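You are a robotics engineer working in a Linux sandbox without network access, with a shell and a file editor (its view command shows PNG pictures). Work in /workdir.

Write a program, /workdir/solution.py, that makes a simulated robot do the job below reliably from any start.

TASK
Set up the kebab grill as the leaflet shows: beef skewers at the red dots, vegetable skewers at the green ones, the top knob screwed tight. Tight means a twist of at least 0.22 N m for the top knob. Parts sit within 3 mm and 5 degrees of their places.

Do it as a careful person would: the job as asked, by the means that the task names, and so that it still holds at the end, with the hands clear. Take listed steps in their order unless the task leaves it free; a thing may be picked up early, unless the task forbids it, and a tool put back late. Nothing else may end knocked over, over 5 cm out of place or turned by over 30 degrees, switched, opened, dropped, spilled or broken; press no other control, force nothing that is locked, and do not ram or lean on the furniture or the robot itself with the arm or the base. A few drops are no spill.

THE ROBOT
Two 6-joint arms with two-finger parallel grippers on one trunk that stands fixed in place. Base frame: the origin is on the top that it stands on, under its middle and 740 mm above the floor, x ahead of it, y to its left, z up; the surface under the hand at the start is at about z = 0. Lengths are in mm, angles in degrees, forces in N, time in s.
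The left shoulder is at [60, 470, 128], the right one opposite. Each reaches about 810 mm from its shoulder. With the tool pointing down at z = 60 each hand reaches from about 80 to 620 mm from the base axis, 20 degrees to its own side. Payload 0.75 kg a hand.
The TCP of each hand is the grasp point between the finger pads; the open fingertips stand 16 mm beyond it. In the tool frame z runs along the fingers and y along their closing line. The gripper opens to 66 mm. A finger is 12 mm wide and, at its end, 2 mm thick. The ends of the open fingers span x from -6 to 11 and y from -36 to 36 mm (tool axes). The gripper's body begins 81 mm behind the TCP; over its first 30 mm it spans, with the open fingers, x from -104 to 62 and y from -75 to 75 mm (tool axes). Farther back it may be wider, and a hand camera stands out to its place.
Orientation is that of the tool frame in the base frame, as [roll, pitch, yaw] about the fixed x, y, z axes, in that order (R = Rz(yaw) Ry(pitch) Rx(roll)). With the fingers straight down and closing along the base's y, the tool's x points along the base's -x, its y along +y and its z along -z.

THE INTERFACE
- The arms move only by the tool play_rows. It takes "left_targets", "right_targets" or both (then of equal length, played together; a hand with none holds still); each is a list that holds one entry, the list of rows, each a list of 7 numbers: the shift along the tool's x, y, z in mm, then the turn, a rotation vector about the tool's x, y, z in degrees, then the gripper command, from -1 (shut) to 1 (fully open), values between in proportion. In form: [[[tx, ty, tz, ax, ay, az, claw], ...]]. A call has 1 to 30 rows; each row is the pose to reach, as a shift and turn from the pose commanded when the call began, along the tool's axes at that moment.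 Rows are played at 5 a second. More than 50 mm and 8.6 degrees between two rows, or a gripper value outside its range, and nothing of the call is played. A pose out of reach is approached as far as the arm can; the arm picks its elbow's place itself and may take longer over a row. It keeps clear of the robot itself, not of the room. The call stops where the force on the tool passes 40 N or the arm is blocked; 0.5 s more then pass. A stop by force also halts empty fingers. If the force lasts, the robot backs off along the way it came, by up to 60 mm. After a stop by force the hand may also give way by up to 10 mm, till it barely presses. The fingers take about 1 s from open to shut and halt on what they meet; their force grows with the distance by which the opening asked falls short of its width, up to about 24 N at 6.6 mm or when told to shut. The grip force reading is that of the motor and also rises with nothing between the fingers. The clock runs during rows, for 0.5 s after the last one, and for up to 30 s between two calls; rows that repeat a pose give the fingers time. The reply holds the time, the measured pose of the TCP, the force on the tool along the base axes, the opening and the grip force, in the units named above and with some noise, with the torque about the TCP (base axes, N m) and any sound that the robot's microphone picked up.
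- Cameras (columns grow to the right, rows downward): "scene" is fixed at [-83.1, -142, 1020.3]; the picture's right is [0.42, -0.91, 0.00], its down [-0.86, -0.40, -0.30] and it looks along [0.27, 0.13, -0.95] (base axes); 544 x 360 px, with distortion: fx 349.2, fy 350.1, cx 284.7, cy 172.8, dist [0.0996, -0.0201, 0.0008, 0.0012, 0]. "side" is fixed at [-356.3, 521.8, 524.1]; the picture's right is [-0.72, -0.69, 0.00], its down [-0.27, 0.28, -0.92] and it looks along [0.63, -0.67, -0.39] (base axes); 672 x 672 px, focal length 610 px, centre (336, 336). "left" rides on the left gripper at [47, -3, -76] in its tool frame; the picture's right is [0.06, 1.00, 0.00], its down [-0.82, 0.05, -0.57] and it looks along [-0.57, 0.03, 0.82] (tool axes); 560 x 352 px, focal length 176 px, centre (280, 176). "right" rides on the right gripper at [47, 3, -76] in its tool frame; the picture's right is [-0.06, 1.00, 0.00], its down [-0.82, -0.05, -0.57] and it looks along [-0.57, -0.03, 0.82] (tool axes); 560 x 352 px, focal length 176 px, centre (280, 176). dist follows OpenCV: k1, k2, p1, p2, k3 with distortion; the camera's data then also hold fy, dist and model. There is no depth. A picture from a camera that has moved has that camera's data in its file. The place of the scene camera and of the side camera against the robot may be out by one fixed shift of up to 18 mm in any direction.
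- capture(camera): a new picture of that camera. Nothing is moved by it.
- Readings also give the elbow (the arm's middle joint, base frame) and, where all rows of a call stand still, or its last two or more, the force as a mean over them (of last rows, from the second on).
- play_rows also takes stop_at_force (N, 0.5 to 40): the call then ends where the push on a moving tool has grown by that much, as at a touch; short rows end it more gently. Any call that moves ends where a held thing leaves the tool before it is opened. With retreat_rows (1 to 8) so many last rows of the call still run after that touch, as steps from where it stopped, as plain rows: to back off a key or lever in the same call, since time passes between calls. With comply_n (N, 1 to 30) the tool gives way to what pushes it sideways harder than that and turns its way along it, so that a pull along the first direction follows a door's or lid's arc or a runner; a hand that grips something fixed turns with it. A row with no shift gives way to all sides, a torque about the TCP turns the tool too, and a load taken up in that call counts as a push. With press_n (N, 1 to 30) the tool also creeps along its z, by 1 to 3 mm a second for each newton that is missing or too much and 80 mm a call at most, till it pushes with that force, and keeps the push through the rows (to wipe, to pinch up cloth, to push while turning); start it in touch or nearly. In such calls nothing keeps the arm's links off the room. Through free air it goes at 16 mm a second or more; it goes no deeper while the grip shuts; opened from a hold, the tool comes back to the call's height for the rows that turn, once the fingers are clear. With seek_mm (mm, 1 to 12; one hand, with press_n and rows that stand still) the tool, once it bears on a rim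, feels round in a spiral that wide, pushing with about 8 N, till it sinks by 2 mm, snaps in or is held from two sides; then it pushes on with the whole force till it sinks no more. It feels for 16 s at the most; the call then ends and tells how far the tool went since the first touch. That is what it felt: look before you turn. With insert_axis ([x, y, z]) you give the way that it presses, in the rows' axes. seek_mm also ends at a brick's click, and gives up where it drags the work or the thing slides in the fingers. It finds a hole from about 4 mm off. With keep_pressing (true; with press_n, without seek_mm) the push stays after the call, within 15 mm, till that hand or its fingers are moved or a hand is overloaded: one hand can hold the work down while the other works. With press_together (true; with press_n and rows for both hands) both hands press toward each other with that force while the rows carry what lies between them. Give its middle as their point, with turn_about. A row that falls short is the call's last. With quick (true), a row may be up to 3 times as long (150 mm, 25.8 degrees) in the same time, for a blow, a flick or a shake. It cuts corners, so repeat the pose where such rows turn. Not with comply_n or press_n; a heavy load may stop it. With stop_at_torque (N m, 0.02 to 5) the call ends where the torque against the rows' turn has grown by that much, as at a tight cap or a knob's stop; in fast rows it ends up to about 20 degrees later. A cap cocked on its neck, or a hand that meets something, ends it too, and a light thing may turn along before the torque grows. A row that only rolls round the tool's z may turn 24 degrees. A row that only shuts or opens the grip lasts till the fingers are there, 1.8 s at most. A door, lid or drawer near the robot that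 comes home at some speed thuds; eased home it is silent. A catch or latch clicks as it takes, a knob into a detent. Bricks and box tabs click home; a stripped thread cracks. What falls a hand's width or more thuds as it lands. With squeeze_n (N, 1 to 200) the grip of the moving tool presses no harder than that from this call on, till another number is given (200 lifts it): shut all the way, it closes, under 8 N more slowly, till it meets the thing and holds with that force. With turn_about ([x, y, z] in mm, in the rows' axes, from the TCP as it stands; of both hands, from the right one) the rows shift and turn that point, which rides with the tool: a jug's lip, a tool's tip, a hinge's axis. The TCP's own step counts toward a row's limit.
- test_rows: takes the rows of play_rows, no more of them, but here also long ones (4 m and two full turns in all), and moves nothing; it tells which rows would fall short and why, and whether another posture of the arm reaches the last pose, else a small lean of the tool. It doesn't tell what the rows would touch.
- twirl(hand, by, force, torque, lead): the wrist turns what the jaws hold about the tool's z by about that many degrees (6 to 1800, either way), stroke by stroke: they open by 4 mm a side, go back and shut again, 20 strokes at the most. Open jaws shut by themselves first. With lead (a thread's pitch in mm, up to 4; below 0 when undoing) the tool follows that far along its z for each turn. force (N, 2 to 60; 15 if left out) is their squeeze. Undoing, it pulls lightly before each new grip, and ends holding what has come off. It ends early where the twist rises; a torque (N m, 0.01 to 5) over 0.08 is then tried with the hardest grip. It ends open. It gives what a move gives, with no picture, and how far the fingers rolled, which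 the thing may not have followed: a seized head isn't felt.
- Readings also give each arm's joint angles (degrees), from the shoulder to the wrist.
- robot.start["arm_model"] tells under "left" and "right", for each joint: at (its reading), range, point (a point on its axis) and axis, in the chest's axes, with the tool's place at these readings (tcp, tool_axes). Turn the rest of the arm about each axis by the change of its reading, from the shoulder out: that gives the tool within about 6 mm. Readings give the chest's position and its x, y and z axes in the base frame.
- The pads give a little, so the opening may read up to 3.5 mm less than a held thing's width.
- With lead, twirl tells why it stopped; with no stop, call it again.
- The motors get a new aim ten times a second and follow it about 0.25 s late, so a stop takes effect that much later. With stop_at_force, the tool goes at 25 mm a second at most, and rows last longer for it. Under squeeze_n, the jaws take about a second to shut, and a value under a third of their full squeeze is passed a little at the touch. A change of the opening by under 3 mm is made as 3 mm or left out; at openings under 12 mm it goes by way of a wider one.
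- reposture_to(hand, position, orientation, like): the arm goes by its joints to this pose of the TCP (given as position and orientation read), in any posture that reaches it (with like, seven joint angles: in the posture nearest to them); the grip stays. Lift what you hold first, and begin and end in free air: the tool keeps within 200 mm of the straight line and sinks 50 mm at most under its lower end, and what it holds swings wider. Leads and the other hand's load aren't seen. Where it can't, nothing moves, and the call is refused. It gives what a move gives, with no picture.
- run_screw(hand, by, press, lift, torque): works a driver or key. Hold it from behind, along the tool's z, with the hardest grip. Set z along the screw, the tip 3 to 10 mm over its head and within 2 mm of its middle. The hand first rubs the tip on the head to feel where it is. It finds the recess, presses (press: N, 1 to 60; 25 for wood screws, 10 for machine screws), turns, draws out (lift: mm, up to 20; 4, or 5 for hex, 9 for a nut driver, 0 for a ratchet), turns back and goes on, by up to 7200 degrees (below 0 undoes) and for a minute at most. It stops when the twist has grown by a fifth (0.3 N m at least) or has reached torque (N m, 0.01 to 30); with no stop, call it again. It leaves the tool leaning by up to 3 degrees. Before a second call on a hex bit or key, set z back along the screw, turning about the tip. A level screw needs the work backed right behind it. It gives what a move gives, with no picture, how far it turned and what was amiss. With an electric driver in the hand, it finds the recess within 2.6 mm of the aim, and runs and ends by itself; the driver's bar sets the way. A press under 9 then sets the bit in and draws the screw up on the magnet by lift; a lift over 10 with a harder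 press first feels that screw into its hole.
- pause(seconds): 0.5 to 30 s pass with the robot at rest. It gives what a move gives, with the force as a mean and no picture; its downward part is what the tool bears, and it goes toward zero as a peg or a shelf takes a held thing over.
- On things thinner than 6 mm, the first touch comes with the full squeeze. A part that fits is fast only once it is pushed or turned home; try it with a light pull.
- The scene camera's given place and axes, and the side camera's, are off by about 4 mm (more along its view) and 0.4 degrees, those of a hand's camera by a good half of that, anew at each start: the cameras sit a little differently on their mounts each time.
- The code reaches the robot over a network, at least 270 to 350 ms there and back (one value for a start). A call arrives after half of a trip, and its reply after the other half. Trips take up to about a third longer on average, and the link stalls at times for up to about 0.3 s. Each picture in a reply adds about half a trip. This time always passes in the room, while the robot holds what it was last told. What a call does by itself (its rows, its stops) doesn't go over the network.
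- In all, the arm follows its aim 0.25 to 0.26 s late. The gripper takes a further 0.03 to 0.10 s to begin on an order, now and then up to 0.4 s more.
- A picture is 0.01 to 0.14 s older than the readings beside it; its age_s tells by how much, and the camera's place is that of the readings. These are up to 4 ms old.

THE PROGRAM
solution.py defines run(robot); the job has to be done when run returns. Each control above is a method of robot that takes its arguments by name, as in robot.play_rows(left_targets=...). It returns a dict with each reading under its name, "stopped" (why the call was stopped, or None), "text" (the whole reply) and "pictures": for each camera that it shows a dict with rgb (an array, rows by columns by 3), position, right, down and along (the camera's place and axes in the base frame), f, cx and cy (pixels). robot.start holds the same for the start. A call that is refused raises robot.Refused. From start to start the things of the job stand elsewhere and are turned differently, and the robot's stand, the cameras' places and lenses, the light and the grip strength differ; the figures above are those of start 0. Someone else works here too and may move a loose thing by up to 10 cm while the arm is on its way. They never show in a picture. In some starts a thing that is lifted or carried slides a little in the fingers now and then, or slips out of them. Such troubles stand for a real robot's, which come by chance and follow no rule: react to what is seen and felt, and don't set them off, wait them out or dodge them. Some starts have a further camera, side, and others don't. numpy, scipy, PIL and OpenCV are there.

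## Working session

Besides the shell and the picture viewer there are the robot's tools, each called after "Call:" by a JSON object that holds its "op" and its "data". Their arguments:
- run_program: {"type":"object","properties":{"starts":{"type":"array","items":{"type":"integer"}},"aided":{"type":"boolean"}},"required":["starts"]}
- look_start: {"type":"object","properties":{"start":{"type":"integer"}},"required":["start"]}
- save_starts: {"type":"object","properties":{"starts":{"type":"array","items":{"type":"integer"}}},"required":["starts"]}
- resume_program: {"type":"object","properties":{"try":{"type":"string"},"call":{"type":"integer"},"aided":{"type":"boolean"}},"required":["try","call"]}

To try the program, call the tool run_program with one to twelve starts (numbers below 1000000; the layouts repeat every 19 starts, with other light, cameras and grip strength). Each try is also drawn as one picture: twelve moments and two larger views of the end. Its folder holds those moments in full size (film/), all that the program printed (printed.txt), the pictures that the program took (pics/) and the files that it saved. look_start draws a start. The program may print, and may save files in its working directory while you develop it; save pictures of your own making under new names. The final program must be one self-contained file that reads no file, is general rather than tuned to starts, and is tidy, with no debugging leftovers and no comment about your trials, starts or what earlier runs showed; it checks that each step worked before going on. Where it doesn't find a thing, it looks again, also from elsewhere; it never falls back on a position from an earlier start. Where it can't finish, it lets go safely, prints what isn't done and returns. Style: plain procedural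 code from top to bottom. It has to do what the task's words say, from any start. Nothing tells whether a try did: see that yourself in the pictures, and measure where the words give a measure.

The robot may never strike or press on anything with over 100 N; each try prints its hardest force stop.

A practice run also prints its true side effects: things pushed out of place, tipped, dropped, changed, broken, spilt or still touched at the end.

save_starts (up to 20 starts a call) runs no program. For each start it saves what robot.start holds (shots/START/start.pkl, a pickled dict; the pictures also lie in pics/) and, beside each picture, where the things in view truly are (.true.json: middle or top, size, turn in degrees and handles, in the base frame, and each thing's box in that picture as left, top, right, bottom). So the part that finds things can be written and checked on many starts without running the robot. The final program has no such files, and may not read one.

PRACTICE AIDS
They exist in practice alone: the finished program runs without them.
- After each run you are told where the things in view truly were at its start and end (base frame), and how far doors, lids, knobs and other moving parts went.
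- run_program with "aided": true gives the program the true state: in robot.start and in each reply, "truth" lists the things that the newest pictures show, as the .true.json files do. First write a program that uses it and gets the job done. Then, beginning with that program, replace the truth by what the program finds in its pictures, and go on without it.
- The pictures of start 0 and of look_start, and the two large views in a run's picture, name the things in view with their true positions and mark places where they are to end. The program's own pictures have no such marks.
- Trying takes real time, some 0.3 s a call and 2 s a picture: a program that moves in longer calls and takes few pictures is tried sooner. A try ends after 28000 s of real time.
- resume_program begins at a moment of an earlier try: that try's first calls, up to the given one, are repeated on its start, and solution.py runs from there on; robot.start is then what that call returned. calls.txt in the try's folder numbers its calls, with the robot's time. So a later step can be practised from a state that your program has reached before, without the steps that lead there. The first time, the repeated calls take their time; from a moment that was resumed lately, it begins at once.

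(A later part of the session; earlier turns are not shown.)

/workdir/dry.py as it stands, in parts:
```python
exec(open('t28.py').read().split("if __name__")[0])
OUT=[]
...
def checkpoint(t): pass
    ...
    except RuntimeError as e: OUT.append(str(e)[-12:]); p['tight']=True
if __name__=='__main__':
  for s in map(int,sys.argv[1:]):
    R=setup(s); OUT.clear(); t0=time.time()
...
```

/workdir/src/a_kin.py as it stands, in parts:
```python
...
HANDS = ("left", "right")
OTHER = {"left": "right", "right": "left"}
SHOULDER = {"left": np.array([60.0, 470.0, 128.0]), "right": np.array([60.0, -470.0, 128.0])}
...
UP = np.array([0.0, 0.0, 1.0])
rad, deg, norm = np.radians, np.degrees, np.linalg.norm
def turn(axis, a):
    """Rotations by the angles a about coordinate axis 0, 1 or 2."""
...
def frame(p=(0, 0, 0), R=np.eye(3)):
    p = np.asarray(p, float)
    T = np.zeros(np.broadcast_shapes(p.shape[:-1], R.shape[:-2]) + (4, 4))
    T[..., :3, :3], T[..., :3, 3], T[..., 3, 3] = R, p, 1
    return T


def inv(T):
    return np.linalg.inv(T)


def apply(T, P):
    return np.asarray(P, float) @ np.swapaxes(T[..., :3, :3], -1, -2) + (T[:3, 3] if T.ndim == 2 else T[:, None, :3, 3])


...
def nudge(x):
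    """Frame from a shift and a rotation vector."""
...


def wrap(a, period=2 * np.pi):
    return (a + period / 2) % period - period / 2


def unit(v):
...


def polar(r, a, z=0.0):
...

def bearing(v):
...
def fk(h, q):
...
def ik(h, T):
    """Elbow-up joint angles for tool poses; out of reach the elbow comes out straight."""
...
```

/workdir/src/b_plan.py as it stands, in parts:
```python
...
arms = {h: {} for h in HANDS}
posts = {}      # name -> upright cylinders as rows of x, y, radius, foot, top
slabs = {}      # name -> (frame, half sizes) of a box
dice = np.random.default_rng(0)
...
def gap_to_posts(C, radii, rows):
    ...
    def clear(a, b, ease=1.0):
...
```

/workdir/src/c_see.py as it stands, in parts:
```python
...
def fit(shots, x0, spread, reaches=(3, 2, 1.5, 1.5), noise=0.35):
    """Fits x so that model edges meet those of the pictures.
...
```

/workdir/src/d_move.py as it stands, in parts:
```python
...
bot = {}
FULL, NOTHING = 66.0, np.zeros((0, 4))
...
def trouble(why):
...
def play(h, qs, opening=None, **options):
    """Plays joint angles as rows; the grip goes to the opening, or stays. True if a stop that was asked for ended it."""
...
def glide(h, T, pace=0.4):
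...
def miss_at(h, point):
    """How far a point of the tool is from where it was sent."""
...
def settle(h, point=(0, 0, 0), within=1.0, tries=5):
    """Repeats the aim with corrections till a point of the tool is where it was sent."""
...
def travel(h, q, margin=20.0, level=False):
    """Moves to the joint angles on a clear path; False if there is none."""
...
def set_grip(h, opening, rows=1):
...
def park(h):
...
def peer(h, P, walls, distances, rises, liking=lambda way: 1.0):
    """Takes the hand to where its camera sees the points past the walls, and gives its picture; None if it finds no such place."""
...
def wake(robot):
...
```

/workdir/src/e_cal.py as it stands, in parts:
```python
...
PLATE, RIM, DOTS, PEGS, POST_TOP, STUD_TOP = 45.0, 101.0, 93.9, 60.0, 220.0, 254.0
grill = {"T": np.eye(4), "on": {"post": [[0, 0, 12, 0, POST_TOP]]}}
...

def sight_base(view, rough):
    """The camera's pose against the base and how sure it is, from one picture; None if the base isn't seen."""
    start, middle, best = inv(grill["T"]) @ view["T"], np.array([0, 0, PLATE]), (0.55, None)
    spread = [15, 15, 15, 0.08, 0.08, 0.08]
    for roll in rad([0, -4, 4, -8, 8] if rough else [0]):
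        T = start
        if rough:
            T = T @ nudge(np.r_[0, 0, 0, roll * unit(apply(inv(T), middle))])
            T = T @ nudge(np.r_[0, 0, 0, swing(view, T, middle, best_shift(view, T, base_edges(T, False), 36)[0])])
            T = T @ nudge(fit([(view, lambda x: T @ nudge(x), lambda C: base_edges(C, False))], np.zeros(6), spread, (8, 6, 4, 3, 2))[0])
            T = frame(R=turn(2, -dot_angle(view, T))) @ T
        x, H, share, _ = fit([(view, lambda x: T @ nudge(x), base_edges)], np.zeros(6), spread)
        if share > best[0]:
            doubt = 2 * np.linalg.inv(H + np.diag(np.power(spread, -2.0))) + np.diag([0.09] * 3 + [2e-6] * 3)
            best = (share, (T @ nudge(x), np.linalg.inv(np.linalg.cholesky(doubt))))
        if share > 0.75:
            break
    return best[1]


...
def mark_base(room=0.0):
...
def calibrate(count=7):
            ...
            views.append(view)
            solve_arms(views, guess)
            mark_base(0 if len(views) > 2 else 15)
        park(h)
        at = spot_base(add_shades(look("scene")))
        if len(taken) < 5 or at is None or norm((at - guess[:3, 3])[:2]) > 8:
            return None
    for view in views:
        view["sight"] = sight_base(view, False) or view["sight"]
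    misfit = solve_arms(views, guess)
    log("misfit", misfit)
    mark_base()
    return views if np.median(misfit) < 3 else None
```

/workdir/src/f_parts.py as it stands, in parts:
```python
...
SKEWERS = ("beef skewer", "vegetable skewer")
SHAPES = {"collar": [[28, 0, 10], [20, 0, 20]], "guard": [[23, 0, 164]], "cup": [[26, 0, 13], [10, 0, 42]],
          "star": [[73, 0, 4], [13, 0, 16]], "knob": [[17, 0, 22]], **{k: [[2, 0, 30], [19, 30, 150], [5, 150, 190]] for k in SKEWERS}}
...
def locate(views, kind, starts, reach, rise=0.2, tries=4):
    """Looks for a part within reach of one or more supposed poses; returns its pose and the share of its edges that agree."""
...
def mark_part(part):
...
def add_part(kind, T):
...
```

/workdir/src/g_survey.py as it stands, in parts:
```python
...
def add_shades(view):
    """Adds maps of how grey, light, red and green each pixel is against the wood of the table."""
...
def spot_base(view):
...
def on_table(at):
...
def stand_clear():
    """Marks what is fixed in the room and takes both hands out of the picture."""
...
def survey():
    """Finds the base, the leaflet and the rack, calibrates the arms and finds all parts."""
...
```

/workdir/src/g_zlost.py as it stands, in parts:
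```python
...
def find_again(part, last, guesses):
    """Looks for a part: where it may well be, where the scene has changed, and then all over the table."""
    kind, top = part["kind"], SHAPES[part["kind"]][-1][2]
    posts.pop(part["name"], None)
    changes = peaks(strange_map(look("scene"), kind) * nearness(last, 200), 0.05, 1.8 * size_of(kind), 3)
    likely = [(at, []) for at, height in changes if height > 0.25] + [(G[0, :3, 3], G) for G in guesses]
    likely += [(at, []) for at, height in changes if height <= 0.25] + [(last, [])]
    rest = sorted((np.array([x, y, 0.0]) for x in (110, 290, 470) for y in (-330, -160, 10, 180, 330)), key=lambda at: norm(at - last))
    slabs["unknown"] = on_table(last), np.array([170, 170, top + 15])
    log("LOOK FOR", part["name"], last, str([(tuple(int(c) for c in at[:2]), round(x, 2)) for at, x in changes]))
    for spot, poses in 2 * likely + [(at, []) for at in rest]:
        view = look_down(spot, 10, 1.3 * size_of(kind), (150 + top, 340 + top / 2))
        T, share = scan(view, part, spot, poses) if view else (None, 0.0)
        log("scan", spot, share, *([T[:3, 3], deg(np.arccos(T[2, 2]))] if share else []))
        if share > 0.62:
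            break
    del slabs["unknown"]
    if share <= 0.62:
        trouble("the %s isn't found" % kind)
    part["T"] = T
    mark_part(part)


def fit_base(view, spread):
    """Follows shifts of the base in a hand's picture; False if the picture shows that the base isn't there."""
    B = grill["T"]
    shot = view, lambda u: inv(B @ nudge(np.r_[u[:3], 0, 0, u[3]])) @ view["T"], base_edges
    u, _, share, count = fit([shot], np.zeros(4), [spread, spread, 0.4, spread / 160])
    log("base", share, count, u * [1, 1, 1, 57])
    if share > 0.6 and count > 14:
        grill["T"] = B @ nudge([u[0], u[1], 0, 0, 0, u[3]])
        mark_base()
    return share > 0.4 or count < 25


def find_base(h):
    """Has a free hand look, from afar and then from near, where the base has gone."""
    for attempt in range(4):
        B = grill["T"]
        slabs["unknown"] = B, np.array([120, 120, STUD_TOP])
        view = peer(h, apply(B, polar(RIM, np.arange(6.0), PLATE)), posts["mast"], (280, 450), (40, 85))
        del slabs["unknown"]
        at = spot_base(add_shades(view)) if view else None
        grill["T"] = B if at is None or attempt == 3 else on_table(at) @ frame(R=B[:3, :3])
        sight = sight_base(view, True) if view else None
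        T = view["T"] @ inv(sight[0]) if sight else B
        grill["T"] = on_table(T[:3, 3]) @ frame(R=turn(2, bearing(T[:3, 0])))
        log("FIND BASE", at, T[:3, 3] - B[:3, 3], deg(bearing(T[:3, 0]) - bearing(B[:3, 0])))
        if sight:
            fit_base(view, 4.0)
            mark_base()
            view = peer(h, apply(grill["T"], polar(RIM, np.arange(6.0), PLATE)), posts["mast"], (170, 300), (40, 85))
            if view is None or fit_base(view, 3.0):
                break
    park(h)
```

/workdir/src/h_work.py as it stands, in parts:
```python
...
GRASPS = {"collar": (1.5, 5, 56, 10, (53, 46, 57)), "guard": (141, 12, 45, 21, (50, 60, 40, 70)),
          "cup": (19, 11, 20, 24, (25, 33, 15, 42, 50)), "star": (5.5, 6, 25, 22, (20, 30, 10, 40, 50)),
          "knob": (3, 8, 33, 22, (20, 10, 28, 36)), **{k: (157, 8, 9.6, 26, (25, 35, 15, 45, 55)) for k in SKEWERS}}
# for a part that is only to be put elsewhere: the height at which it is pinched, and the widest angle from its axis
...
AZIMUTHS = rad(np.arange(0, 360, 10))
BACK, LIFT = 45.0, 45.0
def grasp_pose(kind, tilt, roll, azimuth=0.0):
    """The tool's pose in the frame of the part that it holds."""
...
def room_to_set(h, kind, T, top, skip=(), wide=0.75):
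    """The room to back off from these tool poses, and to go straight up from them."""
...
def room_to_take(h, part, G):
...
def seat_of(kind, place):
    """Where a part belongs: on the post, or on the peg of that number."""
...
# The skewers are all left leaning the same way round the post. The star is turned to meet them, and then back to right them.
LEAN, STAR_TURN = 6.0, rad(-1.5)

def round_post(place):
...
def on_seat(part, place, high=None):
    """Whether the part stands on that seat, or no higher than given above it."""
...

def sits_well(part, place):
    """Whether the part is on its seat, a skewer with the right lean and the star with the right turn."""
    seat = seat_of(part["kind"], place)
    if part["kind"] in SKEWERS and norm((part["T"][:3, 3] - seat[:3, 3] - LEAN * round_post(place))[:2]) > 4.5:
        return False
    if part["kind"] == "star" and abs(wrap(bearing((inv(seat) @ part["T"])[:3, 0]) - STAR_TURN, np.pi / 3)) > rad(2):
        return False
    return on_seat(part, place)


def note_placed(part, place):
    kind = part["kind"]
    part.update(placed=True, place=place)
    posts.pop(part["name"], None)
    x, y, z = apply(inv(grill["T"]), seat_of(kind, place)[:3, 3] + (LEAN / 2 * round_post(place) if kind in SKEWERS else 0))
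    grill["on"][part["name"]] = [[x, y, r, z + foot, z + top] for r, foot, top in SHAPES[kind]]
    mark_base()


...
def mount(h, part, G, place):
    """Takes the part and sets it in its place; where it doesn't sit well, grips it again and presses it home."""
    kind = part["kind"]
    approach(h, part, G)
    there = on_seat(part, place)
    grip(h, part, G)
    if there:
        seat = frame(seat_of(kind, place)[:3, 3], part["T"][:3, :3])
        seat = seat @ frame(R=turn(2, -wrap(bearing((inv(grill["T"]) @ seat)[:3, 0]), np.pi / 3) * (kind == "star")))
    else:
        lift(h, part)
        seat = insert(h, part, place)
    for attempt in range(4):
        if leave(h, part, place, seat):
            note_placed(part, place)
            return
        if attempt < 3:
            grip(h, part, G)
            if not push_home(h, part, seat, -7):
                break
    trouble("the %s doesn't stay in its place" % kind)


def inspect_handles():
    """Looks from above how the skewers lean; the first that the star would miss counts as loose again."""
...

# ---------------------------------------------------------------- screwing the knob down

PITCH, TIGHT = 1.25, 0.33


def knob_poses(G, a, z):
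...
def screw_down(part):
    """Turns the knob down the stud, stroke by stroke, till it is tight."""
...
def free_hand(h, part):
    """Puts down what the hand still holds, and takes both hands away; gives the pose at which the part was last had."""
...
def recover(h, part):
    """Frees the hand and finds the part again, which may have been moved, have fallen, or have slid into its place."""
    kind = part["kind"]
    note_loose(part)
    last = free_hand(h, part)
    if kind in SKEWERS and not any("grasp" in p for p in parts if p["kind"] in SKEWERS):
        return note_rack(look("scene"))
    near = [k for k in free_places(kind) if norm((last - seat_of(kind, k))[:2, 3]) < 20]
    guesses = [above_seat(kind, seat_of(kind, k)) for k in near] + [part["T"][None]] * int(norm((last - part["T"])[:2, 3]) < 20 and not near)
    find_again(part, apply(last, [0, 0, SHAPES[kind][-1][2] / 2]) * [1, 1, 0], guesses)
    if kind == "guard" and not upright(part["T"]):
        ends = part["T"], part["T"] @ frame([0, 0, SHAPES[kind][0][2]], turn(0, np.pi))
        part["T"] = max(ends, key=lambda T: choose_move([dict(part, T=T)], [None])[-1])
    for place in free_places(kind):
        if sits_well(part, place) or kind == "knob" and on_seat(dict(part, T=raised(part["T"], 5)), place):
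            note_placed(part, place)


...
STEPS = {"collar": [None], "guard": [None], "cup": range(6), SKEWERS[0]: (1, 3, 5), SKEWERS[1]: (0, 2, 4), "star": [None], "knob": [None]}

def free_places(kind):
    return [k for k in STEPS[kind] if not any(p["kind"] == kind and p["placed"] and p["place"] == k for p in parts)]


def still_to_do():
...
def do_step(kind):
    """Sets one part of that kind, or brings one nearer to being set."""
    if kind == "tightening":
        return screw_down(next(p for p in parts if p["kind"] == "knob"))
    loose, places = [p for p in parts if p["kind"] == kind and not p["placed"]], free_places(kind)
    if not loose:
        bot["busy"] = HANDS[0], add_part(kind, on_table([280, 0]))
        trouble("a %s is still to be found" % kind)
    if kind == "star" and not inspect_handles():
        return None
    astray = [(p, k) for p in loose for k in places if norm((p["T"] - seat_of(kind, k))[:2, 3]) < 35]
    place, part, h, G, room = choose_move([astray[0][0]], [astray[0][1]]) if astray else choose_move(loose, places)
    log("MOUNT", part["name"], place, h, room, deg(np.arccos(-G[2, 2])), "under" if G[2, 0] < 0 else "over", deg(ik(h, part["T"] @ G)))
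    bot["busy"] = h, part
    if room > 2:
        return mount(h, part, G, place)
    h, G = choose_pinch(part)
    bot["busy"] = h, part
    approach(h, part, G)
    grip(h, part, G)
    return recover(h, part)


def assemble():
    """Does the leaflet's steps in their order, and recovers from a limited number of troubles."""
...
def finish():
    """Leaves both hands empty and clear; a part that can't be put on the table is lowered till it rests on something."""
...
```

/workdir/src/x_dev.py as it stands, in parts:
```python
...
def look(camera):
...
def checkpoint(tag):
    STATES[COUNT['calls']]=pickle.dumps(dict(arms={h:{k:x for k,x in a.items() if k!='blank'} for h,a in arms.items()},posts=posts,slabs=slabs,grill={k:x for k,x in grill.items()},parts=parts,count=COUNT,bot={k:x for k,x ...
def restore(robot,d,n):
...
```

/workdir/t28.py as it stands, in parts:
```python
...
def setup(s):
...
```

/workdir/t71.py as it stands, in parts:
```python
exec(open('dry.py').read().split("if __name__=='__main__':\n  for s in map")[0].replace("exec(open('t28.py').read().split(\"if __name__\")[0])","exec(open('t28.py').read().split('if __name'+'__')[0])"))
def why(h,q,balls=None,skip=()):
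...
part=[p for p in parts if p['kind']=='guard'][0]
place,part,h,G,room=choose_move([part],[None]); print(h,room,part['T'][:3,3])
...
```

```bash
cd /workdir && python - <<'EOF'
p='src/h_work.py'; s=open(p).read()
s=s.replace('''"knob": (3, 8, 33, 22, (20, 10, 28, 36)), **{k''','''"knob": (3, 8, 33, 22, (20, 10, 28, 36)), "ring": (-6.5, 6, 25, 20, (20, 30, 10, 40)),
          **{k''')
s=s.replace("LEAN, STAR_TURN = 6.0, rad(-1.5)","LEAN, STAR_TURN = 6.0, rad(-1.8)")
old=s[s.index("def sits_well"):s.index("def note_placed")]
s=s.replace(old,'''def sits_well(part, place):
    """Whether the part is on its seat, and a skewer leans as it should."""
    off = (part["T"] - seat_of(part["kind"], place))[:3, 3]
    return on_seat(part, place) and (part["kind"] not in SKEWERS or norm((off - LEAN * round_post(place))[:2]) < 4.5)


''')
s=s.replace('''        seat = seat @ frame(R=turn(2, -wrap(bearing((inv(grill["T"]) @ seat)[:3, 0]), np.pi / 3) * (kind == "star")))
''','')
s=s.replace('''

# ---------------------------------------------------------------- screwing the knob down
''','''

def star_at(a):
    return seat_of("star", None) @ frame(R=turn(2, a))


def star_turn(part):
    return wrap(bearing((inv(grill["T"]) @ part["T"])[:3, 0]), np.pi / 3)


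def star_is_true(part):
    return abs(star_turn(part) - STAR_TURN) < rad(min(0.8 + 0.15 * part["touches"], 2.6))


def true_star(part):
    """Turns the star by one of its rings, caged between the fingers, till a picture shows it turned as it should be."""
    G = np.vstack([grasp_pose("ring", rad(tilt), roll, np.pi - roll + rad([0, -20, 20])) for tilt in GRASPS["ring"][4] for roll in (0, np.pi)])
    G = (frame(R=turn(2, AZIMUTHS[::6])) @ frame([PEGS, 0, 0]) @ G[:, None]).reshape(-1, 4, 4)
    room = np.array([np.min([room_to_set(h, "ring", star_at(a) @ G, 0, [part["name"]]) for a in (STAR_TURN, star_turn(part))], 0) for h in HANDS])
    i, k = np.unravel_index(np.argmax(np.minimum(room, 13) - np.linspace(0, 3, len(G))), room.shape)
    h, G, aim, back = HANDS[i], G[k], STAR_TURN, frame([0, 0, -BACK])
    log("TRUE", h, room[i, k], deg(np.arccos(-G[2, 2])), deg(star_turn(part)), deg(ik(h, star_at(aim) @ G)))
    bot["busy"] = h, part
    park(OTHER[h])
    set_grip(h, 43)
    if room[i, k] < 3 or not travel(h, ik(h, star_at(star_turn(part)) @ G @ back)):
        trouble("there is no way to the star's rings")
    for attempt in range(4):
        glide(h, star_at(star_turn(part)) @ G, 0.3)
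        set_grip(h, 26, 2)
        glide(h, star_at(aim) @ G, 0.1)
        settle(h, (0, 0, 10), 0.7, 3)
        log("caged", miss_at(h, (0, 0, 10)), arms[h]["opening"])
        set_grip(h, 43, 2)
        glide(h, star_at(aim) @ G @ back, 0.3)
        T, share = locate([look(h)], "star", star_at(aim), 3, 2.0)
        part.update(T=T, touches=part["touches"] + 1)
        log("trued", share, apply(inv(star_at(0)), T[:3, 3]), deg(aim), deg(star_turn(part)))
        if share < 0.45 or not on_seat(part, None):
            trouble("the star isn't seen on its seat")
        if star_is_true(part):
            return
        aim -= np.clip(0.6 * (star_turn(part) - STAR_TURN), -rad(1.2), rad(1.2))


# ---------------------------------------------------------------- screwing the knob down
''')
s=s.replace('''    if kind == "star" and not inspect_handles():
        return None
''','''    if kind == "star" and not inspect_handles():
        return None
    if kind == "knob" and not star_is_true(the("star")):
        return true_star(the("star"))
''')
s=s.replace('''screw_down(next(p for p in parts if p["kind"] == "knob"))''','''screw_down(the("knob"))''')
s=s.replace('''def free_places(kind):''','''def the(kind):
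    return next(p for p in parts if p["kind"] == kind)


def free_places(kind):''')
open(p,'w').write(s)
EOF
cat > t77.py <<'EOF'
exec(open('t71.py').read().split("R=setup(14)")[0])
def log(*a):
    if a[0] in('TRUE',): OUT.append(' '.join(str(np.round(x,1)) if not isinstance(x,str) else x for x in a))
for s in range(19):
    R=setup(s); OUT.clear()
    if not any(p['kind']=='star' for p in parts): add_part('star',frame([560,170,0]))
    for k in STEPS:
        if k=='knob': break
        for p,pl in zip([p for p in parts if p['kind']==k],STEPS[k]): p['T']=seat_of(k,pl); note_placed(p,pl)
    the('star')['T']=star_at(rad(dice.choice([-8,8])))
    try: do_step('knob')
    except RuntimeError as e: OUT.append(str(e))
    print(s,OUT,deg(star_turn(the('star'))))
EOF
OMP_NUM_THREADS=1 python t77.py; head -3 runs/012_start0/calls.txt
```

```text
0 ['TRUE left 11.2 20.0 8.0 [-49.3  26.2  54.3 -19.7  95.4  76.9]'] -1.7999999999999994
1 ['TRUE left 10.4 40.0 -8.0 [-36.8   2.3  95.6 -39.2  90.5 102.9]'] -1.7999999999999994
2 ['TRUE left 10.4 40.0 -8.0 [-41.9  12.2  82.4 -39.6  91.6  99.1]'] -1.7999999999999994
3 ['TRUE left 11.2 20.0 8.0 [-52.6  11.5  76.5 -14.2  77.8  45.9]'] -1.7999999999999963
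4 ['TRUE left 11.2 20.0 8.0 [-46.1   9.   80.  -20.   89.6  86. ]'] -1.8000000000000025
5 ['TRUE left 11.2 20.0 8.0 [-52.5  27.9  51.5 -20.2  98.9  83.5]'] -1.8000000000000025
6 ['TRUE left 10.4 40.0 -8.0 [-56.9  -7.3 106.6 -30.3  51.3  50.7]'] -1.7999999999999994
7 ['TRUE left 11.2 20.0 8.0 [-44.7  24.4  57.3 -20.2 100.2  93.5]'] -1.7999999999999994
8 ['TRUE left 11.2 20.0 8.0 [-52.5  -6.5  98.9 -16.   75.3  53.5]'] -1.7999999999999994
9 ['TRUE left 10.4 40.0 -8.0 [-41.9   9.   86.8 -39.9  76.8  83.2]'] -1.7999999999999994
10 ['TRUE left 10.4 40.0 -8.0 [-37.8  -3.2 102.1 -40.6  79.3  91.1]'] -1.7999999999999963
11 ['TRUE left 11.2 20.0 8.0 [-49.7  23.4  58.8 -20.2  97.3  87.3]'] -1.7999999999999994
12 ['TRUE left 10.4 40.0 -8.0 [-45.4  10.   85.4 -37.7  68.2  71.4]'] -1.7999999999999994
13 ['TRUE left 10.4 40.0 -8.0 [-37.9  27.   59.9 -39.8  99.2  96.2]'] -1.7999999999999994
14 ['TRUE left 11.2 20.0 8.0 [-58.4   3.4  87.3 -10.8  72.3  33.1]'] -1.8000000000000025
15 ['TRUE left 11.2 20.0 8.0 [-49.3  17.3  68.2 -18.4 102.9 113.1]'] -1.8000000000000025
16 ['TRUE left 10.4 40.0 -8.0 [-41.2  11.8  83.  -40.   79.3  84.7]'] -1.7999999999999994
17 ['TRUE left 11.2 20.0 8.0 [-52.3  20.2  63.8 -18.4  88.1  66.5]'] -1.7999999999999994
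18 ['TRUE left 11.2 20.0 8.0 [-54.2  14.   73.1 -19.8  89.8  80.9]'] -1.7999999999999994
1 1.0 s reposture_to
2 2.8 s play_rows
3 4.0 s reposture_to
```

```bash
cd /workdir && python - <<'EOF'
p='src/g_zlost.py'; s=open(p).read()
old=s[s.index("def fit_base"):]
new='''def move_base(T):
    """Notes the base's new pose; what is on it has gone along."""
    for part in parts:
        if part["placed"]:
            part["T"] = T @ inv(grill["T"]) @ part["T"]
    grill["T"] = T
    mark_base()


def fit_base(view, spread):
    """Follows shifts of the base in a hand's picture; False if the picture shows that the base isn't there."""
    B = grill["T"]
    shot = view, lambda u: inv(B @ nudge(np.r_[u[:3], 0, 0, u[3]])) @ view["T"], base_edges
    u, _, share, count = fit([shot], np.zeros(4), [spread, spread, 0.4, spread / 160])
    log("base", share, count, u * [1, 1, 1, 57])
    if share > 0.6 and count > 14:
        move_base(B @ nudge([u[0], u[1], 0, 0, 0, u[3]]))
    return share > 0.4 or count < 25


def find_base(h):
    """Has a free hand look, from afar and then from near, where the base is."""
    for attempt in range(4):
        B, rim = grill["T"], polar(RIM, np.arange(6.0), PLATE)
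        slabs["unknown"] = B, np.array([120, 120, STUD_TOP])
        view = peer(h, apply(B, rim), posts["mast"], (280, 450), (40, 85))
        del slabs["unknown"]
        if view is None:
            continue
        if fit_base(view, 0.8):
            break
        at = spot_base(add_shades(view))
        sight = sight_base(view, B if at is None or attempt == 3 else on_table(at) @ frame(R=B[:3, :3]), True)
        log("FIND BASE", at, sight is not None)
        if sight:
            T = view["T"] @ inv(sight[0])
            move_base(on_table(T[:3, 3]) @ frame(R=turn(2, bearing(T[:3, 0]))))
            fit_base(view, 4.0)
            view = peer(h, apply(grill["T"], rim), posts["mast"], (170, 300), (40, 85))
            if view is None or fit_base(view, 3.0):
                break
    log("BASE AT", grill["T"][:3, 3], deg(bearing(grill["T"][:3, 0])))
    park(h)
'''
s=s.replace(old,new); open(p,'w').write(s)
p='src/e_cal.py'; s=open(p).read()
s=s.replace('''def sight_base(view, rough):
    """The camera's pose against the base and how sure it is, from one picture; None if the base isn't seen."""
    start, middle, best = inv(grill["T"]) @ view["T"]''','''def sight_base(view, guess, rough):
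    """The camera's pose against the base and how sure it is, from one picture; None if the base isn't seen."""
    start, middle, best = inv(guess) @ view["T"]''')
s=s.replace("sight_base(view, True)",'sight_base(view, grill["T"], True)').replace("sight_base(view, False)",'sight_base(view, grill["T"], False)')
open(p,'w').write(s)
p='src/h_work.py'; s=open(p).read()
s=s.replace('''    last = free_hand(h, part)
    if kind in SKEWERS''','''    last = free_hand(h, part)
    B = grill["T"]
    if norm((last - B)[:2, 3]) < RIM:
        find_base(h)
        last, part["T"] = grill["T"] @ inv(B) @ last, grill["T"] @ inv(B) @ part["T"]
    if kind in SKEWERS''')
open(p,'w').write(s)
EOF
grep -n "sight_base" src/[a-h]*.py; sed -n '/^def recover/,/^# ----/p' src/h_work.py
```

```text
src/e_cal.py:28:def sight_base(view, guess, rough):
src/e_cal.py:99:            view["sight"] = sight_base(view, grill["T"], True)
src/e_cal.py:116:        view["sight"] = sight_base(view, grill["T"], False) or view["sight"]
src/g_zlost.py:132:        sight = sight_base(view, B if at is None or attempt == 3 else on_table(at) @ frame(R=B[:3, :3]), True)
def recover(h, part):
    """Frees the hand and finds the part again, which may have been moved, have fallen, or have slid into its place."""
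    kind = part["kind"]
    note_loose(part)
    last = free_hand(h, part)
    B = grill["T"]
    if norm((last - B)[:2, 3]) < RIM:
        find_base(h)
        last, part["T"] = grill["T"] @ inv(B) @ last, grill["T"] @ inv(B) @ part["T"]
    if kind in SKEWERS and not any("grasp" in p for p in parts if p["kind"] in SKEWERS):
        return note_rack(look("scene"))
    near = [k for k in free_places(kind) if norm((last - seat_of(kind, k))[:2, 3]) < 20]
    guesses = [above_seat(kind, seat_of(kind, k)) for k in near] + [part["T"][None]] * int(norm((last - part["T"])[:2, 3]) < 20 and not near)
    find_again(part, apply(last, [0, 0, SHAPES[kind][-1][2] / 2]) * [1, 1, 0], guesses)
    if kind == "guard" and not upright(part["T"]):
        ends = part["T"], part["T"] @ frame([0, 0, SHAPES[kind][0][2]], turn(0, np.pi))
        part["T"] = max(ends, key=lambda T: choose_move([dict(part, T=T)], [None])[-1])
    for place in free_places(kind):
        if sits_well(part, place) or kind == "knob" and on_seat(dict(part, T=raised(part["T"], 5)), place):
            note_placed(part, place)


# ---------------------------------------------------------------- the job
```

```bash
cd /workdir && python - <<'EOF'
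p='src/h_work.py'; s=open(p).read()
s=s.replace('''    last = free_hand(h, part)
    B = grill["T"]
    if norm((last - B)[:2, 3]) < RIM:
        find_base(h)
        last, part["T"] = grill["T"] @ inv(B) @ last, grill["T"] @ inv(B) @ part["T"]
''','''    last, B = free_hand(h, part), grill["T"]
    if norm((last - B)[:2, 3]) < RIM:
        find_base(h)
        last = grill["T"] @ inv(B) @ last
''')
open(p,'w').write(s)
open('src/y_scen.py','w').write('''import os
SCEN=[
 {('guard',1):'tilt',('cup',2):'mid',('beef',1):'lift'},
 {('collar',1):'mid',('cup',3):'base',('star',1):'lift'},
 {('collar',1):'shift',('guard',1):'shift',('cup',1):'shift',('beef',1):'rack',('star',1):'shift',('knob',1):'shift'},
 {('cup',1):'bring',('cup',4):'bring',('beef',2):'bring'},
 {('guard',1):'mid',('knob',1):'lift',('knob',2):'bring'},
 {('collar',1):'base',('beef',2):'base',('knob',1):'base'},
 {('vege',1):'lift',('star',1):'mid'},
 {('guard',1):'bring',('vege',3):'mid'},
 {('guard',1):'tilt',('star',1):'bring'},
]
EV={}; NTH={}; NOW=[None]
_mount=mount; _lift=lift; _bring=bring; _follow=follow; _true=star_is_true
def star_is_true(p): return _true(p) and p['touches']>1
def drop(h):
    NOW[0]=None; log('EVENT drop'); set_grip(h,FULL,3); set_grip(h,0); trouble('induced')
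def mount(h,part,G,place):
    k=part['kind'].split()[0]; k=k[:4] if 'skewer' in part['kind'] else k; NTH[k]=NTH.get(k,0)+1; e=NOW[0]=EV.get((k,NTH[k]))
    if e: log('EVENT',e)
    if e=='shift':
        best=None
        for _ in range(300):
            T=frame(polar(dice.uniform(45,95),dice.uniform(0,7)))@part['T']; rest=np.vstack([g for n,g in posts.items() if n!=part['name']])
            if gap_to_posts(T[None,:3,3]+5*UP,SHAPES[part['kind']][0][0],rest)>10 and room_to_take(h,dict(part,T=T),G)>4: best=T; break
        if best is not None: log('EVENT by',(part['T']-best)[:2,3]); part['T']=best; mark_part(part)
    if e=='rack':
        for p in parts:
            if p['kind'] in SKEWERS: p['T']=frame([35,-15,0])@p['T']; mark_part(p)
        posts['rack'][:,:2]+=[35,-15]
    if e=='base':
        d=(grill['T']-fk(h,ik(h,seat_of(part['kind'],place)@G)))[:3,3]*0+unit((SHOULDER[h]-grill['T'][:3,3])*[1,1,0])*(60 if k=='collar' else 30)
        move_base(frame(d)@grill['T']@frame(R=turn(2,rad(6)))); log('EVENT by',d)
    return _mount(h,part,G,place)
def lift(h,part):
    _lift(h,part)
    if NOW[0]=='tilt':
        T=fk(h,arms[h]['goal']); p=T[:3,3]; glide(h,nudge(np.r_[p,T[:3,1]*rad(14)])@frame(-p)@T); drop(h)
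    if NOW[0]=='lift': drop(h)
def follow(h,path,pace=1.0,**k):
    if NOW[0]=='mid!' and len(path)>8: _follow(h,path[:len(path)//2],pace); drop(h)
    return _follow(h,path,pace,**k)
def bring(h,part,seats,top):
    if NOW[0]=='mid': NOW[0]='mid!'
    k=_bring(h,part,seats,top)
    if NOW[0]=='bring': drop(h)
    return k
_tighten=tighten
def tighten(h,part,G,high,z):
    r=_tighten(h,part,G,high,z)
    if r and len(EV)==2:
        a0=high+wrap(bearing((inv(knob_poses(G,high,0)@inv(G))@fk(h,arms[h]['goal'])@inv(G))[:3,0])); set_grip(h,46); out=[]
        play(h,[ik(h,knob_poses(G,a0-rad(6),z))]*2); play(h,[ik(h,knob_poses(G,a0-rad(12),z))]*2)
        for k,a in enumerate(a0-rad(12)+rad(np.arange(3,45,3))):
            if k==3: set_grip(h,0)
            play(h,[ik(h,knob_poses(G,a,z))]*3); out.append(round(100*bot['reply'][h+'_moment'][2]))
        log('UNDO',str(out)); set_grip(h,46); _follow(h,ik(h,knob_poses(G,np.linspace(a,high,20),z))); return _tighten(h,part,G,high,z)
    return r
def dev_main(robot):
    n=0
    while True:
        try: os.mkdir('/tmp/scen/%d'%n); break
        except FileExistsError: n+=1
    EV.update(SCEN[n%len(SCEN)]); wake(robot); log('SCENARIO',n,str(EV)); print('scenario',n)
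    try:
        stand_clear(); survey(); log('survey',' '.join('%s%d,%d'%(p['name'][:2],*p['T'][:2,3]) for p in parts)); checkpoint('survey')
        assemble()
    except RuntimeError as why: log('STOP',why); print('Stopped:',why)
    finish(); look('scene')
    print("Not done: " + ", ".join(still_to_do()) if still_to_do() else "done")
''')
EOF
cat > t78.py <<'EOF'
# dry run of the scenario harness, for python errors only
exec(open('dry.py').read().split("if __name__=='__main__':\n  for s in map")[0].replace("exec(open('t28.py').read().split(\"if __name__\")[0])","exec(open('t28.py').read().split('if __name'+'__')[0])"))
def log(*a):
    if a[0] in('TROUBLE','EVENT','EVENT by','UNDO','LOOK FOR','BASE AT','TRUE'): OUT.append(' '.join(map(str,a[:2]))[:40])
watch=lambda h,p:None
_scan=scan
def scan(view,part,spot,guesses):
    _scan(view,part,spot,guesses); return part['T'],1.0
exec(open('src/y_scen.py').read())
for n in map(int,sys.argv[1:]):
    R=setup(n); OUT.clear(); EV.clear(); NTH.clear(); EV.update(SCEN[n]); bot['first scene']=look('scene')['rgb']
    if not any(p['kind']=='star' for p in parts): add_part('star',frame([560,170,0]))
    try: assemble()
    except Exception as e:
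        import traceback; OUT.append(traceback.format_exc()[-900:])
    print(n,OUT,flush=True)
EOF
(OMP_NUM_THREADS=1 timeout 500 python t78.py 0 1 2 > d1.txt 2>&1 &) ; OMP_NUM_THREADS=1 timeout 500 python t78.py 4 5 8 > d2.txt 2>&1; sleep 20; cat d1.txt d2.txt | grep -v "^Trying"
```

```text
0 ['EVENT tilt', 'TROUBLE induced', 'LOOK FOR guard 1', 'EVENT mid', 'TROUBLE induced', 'LOOK FOR cup 1', 'EVENT lift', 'TROUBLE induced', 'TROUBLE there is no room to put the beef', 'TROUBLE there is no room to put the beef', 'TROUBLE there is no room to put the beef', 'TROUBLE there is no room to put the beef', 'TROUBLE there is no room to put the beef', 'TROUBLE there is no room to put the beef', 'TROUBLE there is no room to put the beef', 'TROUBLE there is no room to put the beef', 'TROUBLE there is no room to put the beef', 'TROUBLE there is no room to put the beef']
1 ['EVENT mid', 'TROUBLE induced', 'LOOK FOR collar 1', 'EVENT base', 'EVENT by [-12.58  27.24   0.  ]', 'EVENT lift', 'TROUBLE induced', 'LOOK FOR star 1', 'TRUE left', "'t get tight"]
2 ['EVENT shift', 'EVENT by [33.97 32.5 ]', 'EVENT shift', 'EVENT by [ 8.75 53.08]', 'EVENT shift', 'EVENT by [-13.11  51.42]', 'EVENT rack', 'EVENT shift', 'EVENT by [49.91 14.32]', 'TRUE left', 'EVENT shift', 'EVENT by [-41.5   19.85]', "'t get tight"]
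4 ['EVENT mid', 'TROUBLE induced', 'LOOK FOR guard 1', 'TRUE left', 'EVENT lift', 'TROUBLE induced', 'LOOK FOR knob 1', 'EVENT bring', 'TROUBLE induced', 'LOOK FOR knob 1', "'t get tight"]
5 ['EVENT base', 'EVENT by [-25.48 -54.32   0.  ]', 'EVENT base', 'EVENT by [-9.84 28.34  0.  ]', 'TRUE left', 'EVENT base', 'EVENT by [-11.5  -27.71   0.  ]', "'t get tight"]
8 ['EVENT tilt', 'TROUBLE induced', 'LOOK FOR guard 1', 'EVENT bring', 'TROUBLE induced', 'LOOK FOR star 1', 'TRUE left', "'t get tight"]
```

```bash
cd /workdir && ls && wc -l src/*.py && cat mk.sh
```

```text
bak
d1.txt
d2.txt
dig.py
dimfit.py
dry.py
fake.py
lib.py
mk.sh
pics
replay.py
runs
shots
solution.py
src
start0
t1.py
t10.py
t11.py
t12.py
t13.py
t14.py
t15.py
t16.py
t17.py
t18.py
t19.py
t2.py
t20.py
t21.py
t22.py
t23.py
t24.py
t25.py
t26.py
t27.py
t28.py
t29.py
t3.py
t30.py
t31.py
t32.py
t33.py
t34.py
t35.py
t36.py
t37.py
t38.py
t39.py
t4.py
t40.py
t41.py
t42.py
t43.py
t44.py
t45.py
t5.py
t50.py
t51.py
t52.py
t53.py
t54.py
t55.py
t56.py
t57.py
t58.py
t59.py
t6.py
t60.py
t61.py
t62.py
t63.py
t64.py
t65.py
t66.py
t67.py
t68.py
t69.py
t7.py
t70.py
t71.py
t72.py
t73.py
t74.py
t75.py
t76.py
t77.py
t78.py
t8.py
t9.py
v.py
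view
views003.pkl
views003b.pkl
   113 src/a_kin.py
   165 src/b_plan.py
   159 src/c_see.py
   226 src/d_move.py
   122 src/e_cal.py
    33 src/exp2.py
    46 src/exp_common.py
   193 src/f_parts.py
   245 src/g_survey.py
   142 src/g_zlost.py
   727 src/h_work.py
   112 src/kin.py
    47 src/vis0.py
    65 src/x_cal.py
    46 src/x_data.py
    42 src/x_dev.py
    32 src/y_exp1.py
    62 src/y_exp2.py
    17 src/y_full.py
    70 src/y_scen.py
  2664 total
#!/bin/bash
cd /workdir && cat src/[a-h]_*.py "$@" > solution.py && python -c "import ast;ast.parse(open('solution.py').read())" && wc -l solution.py
```

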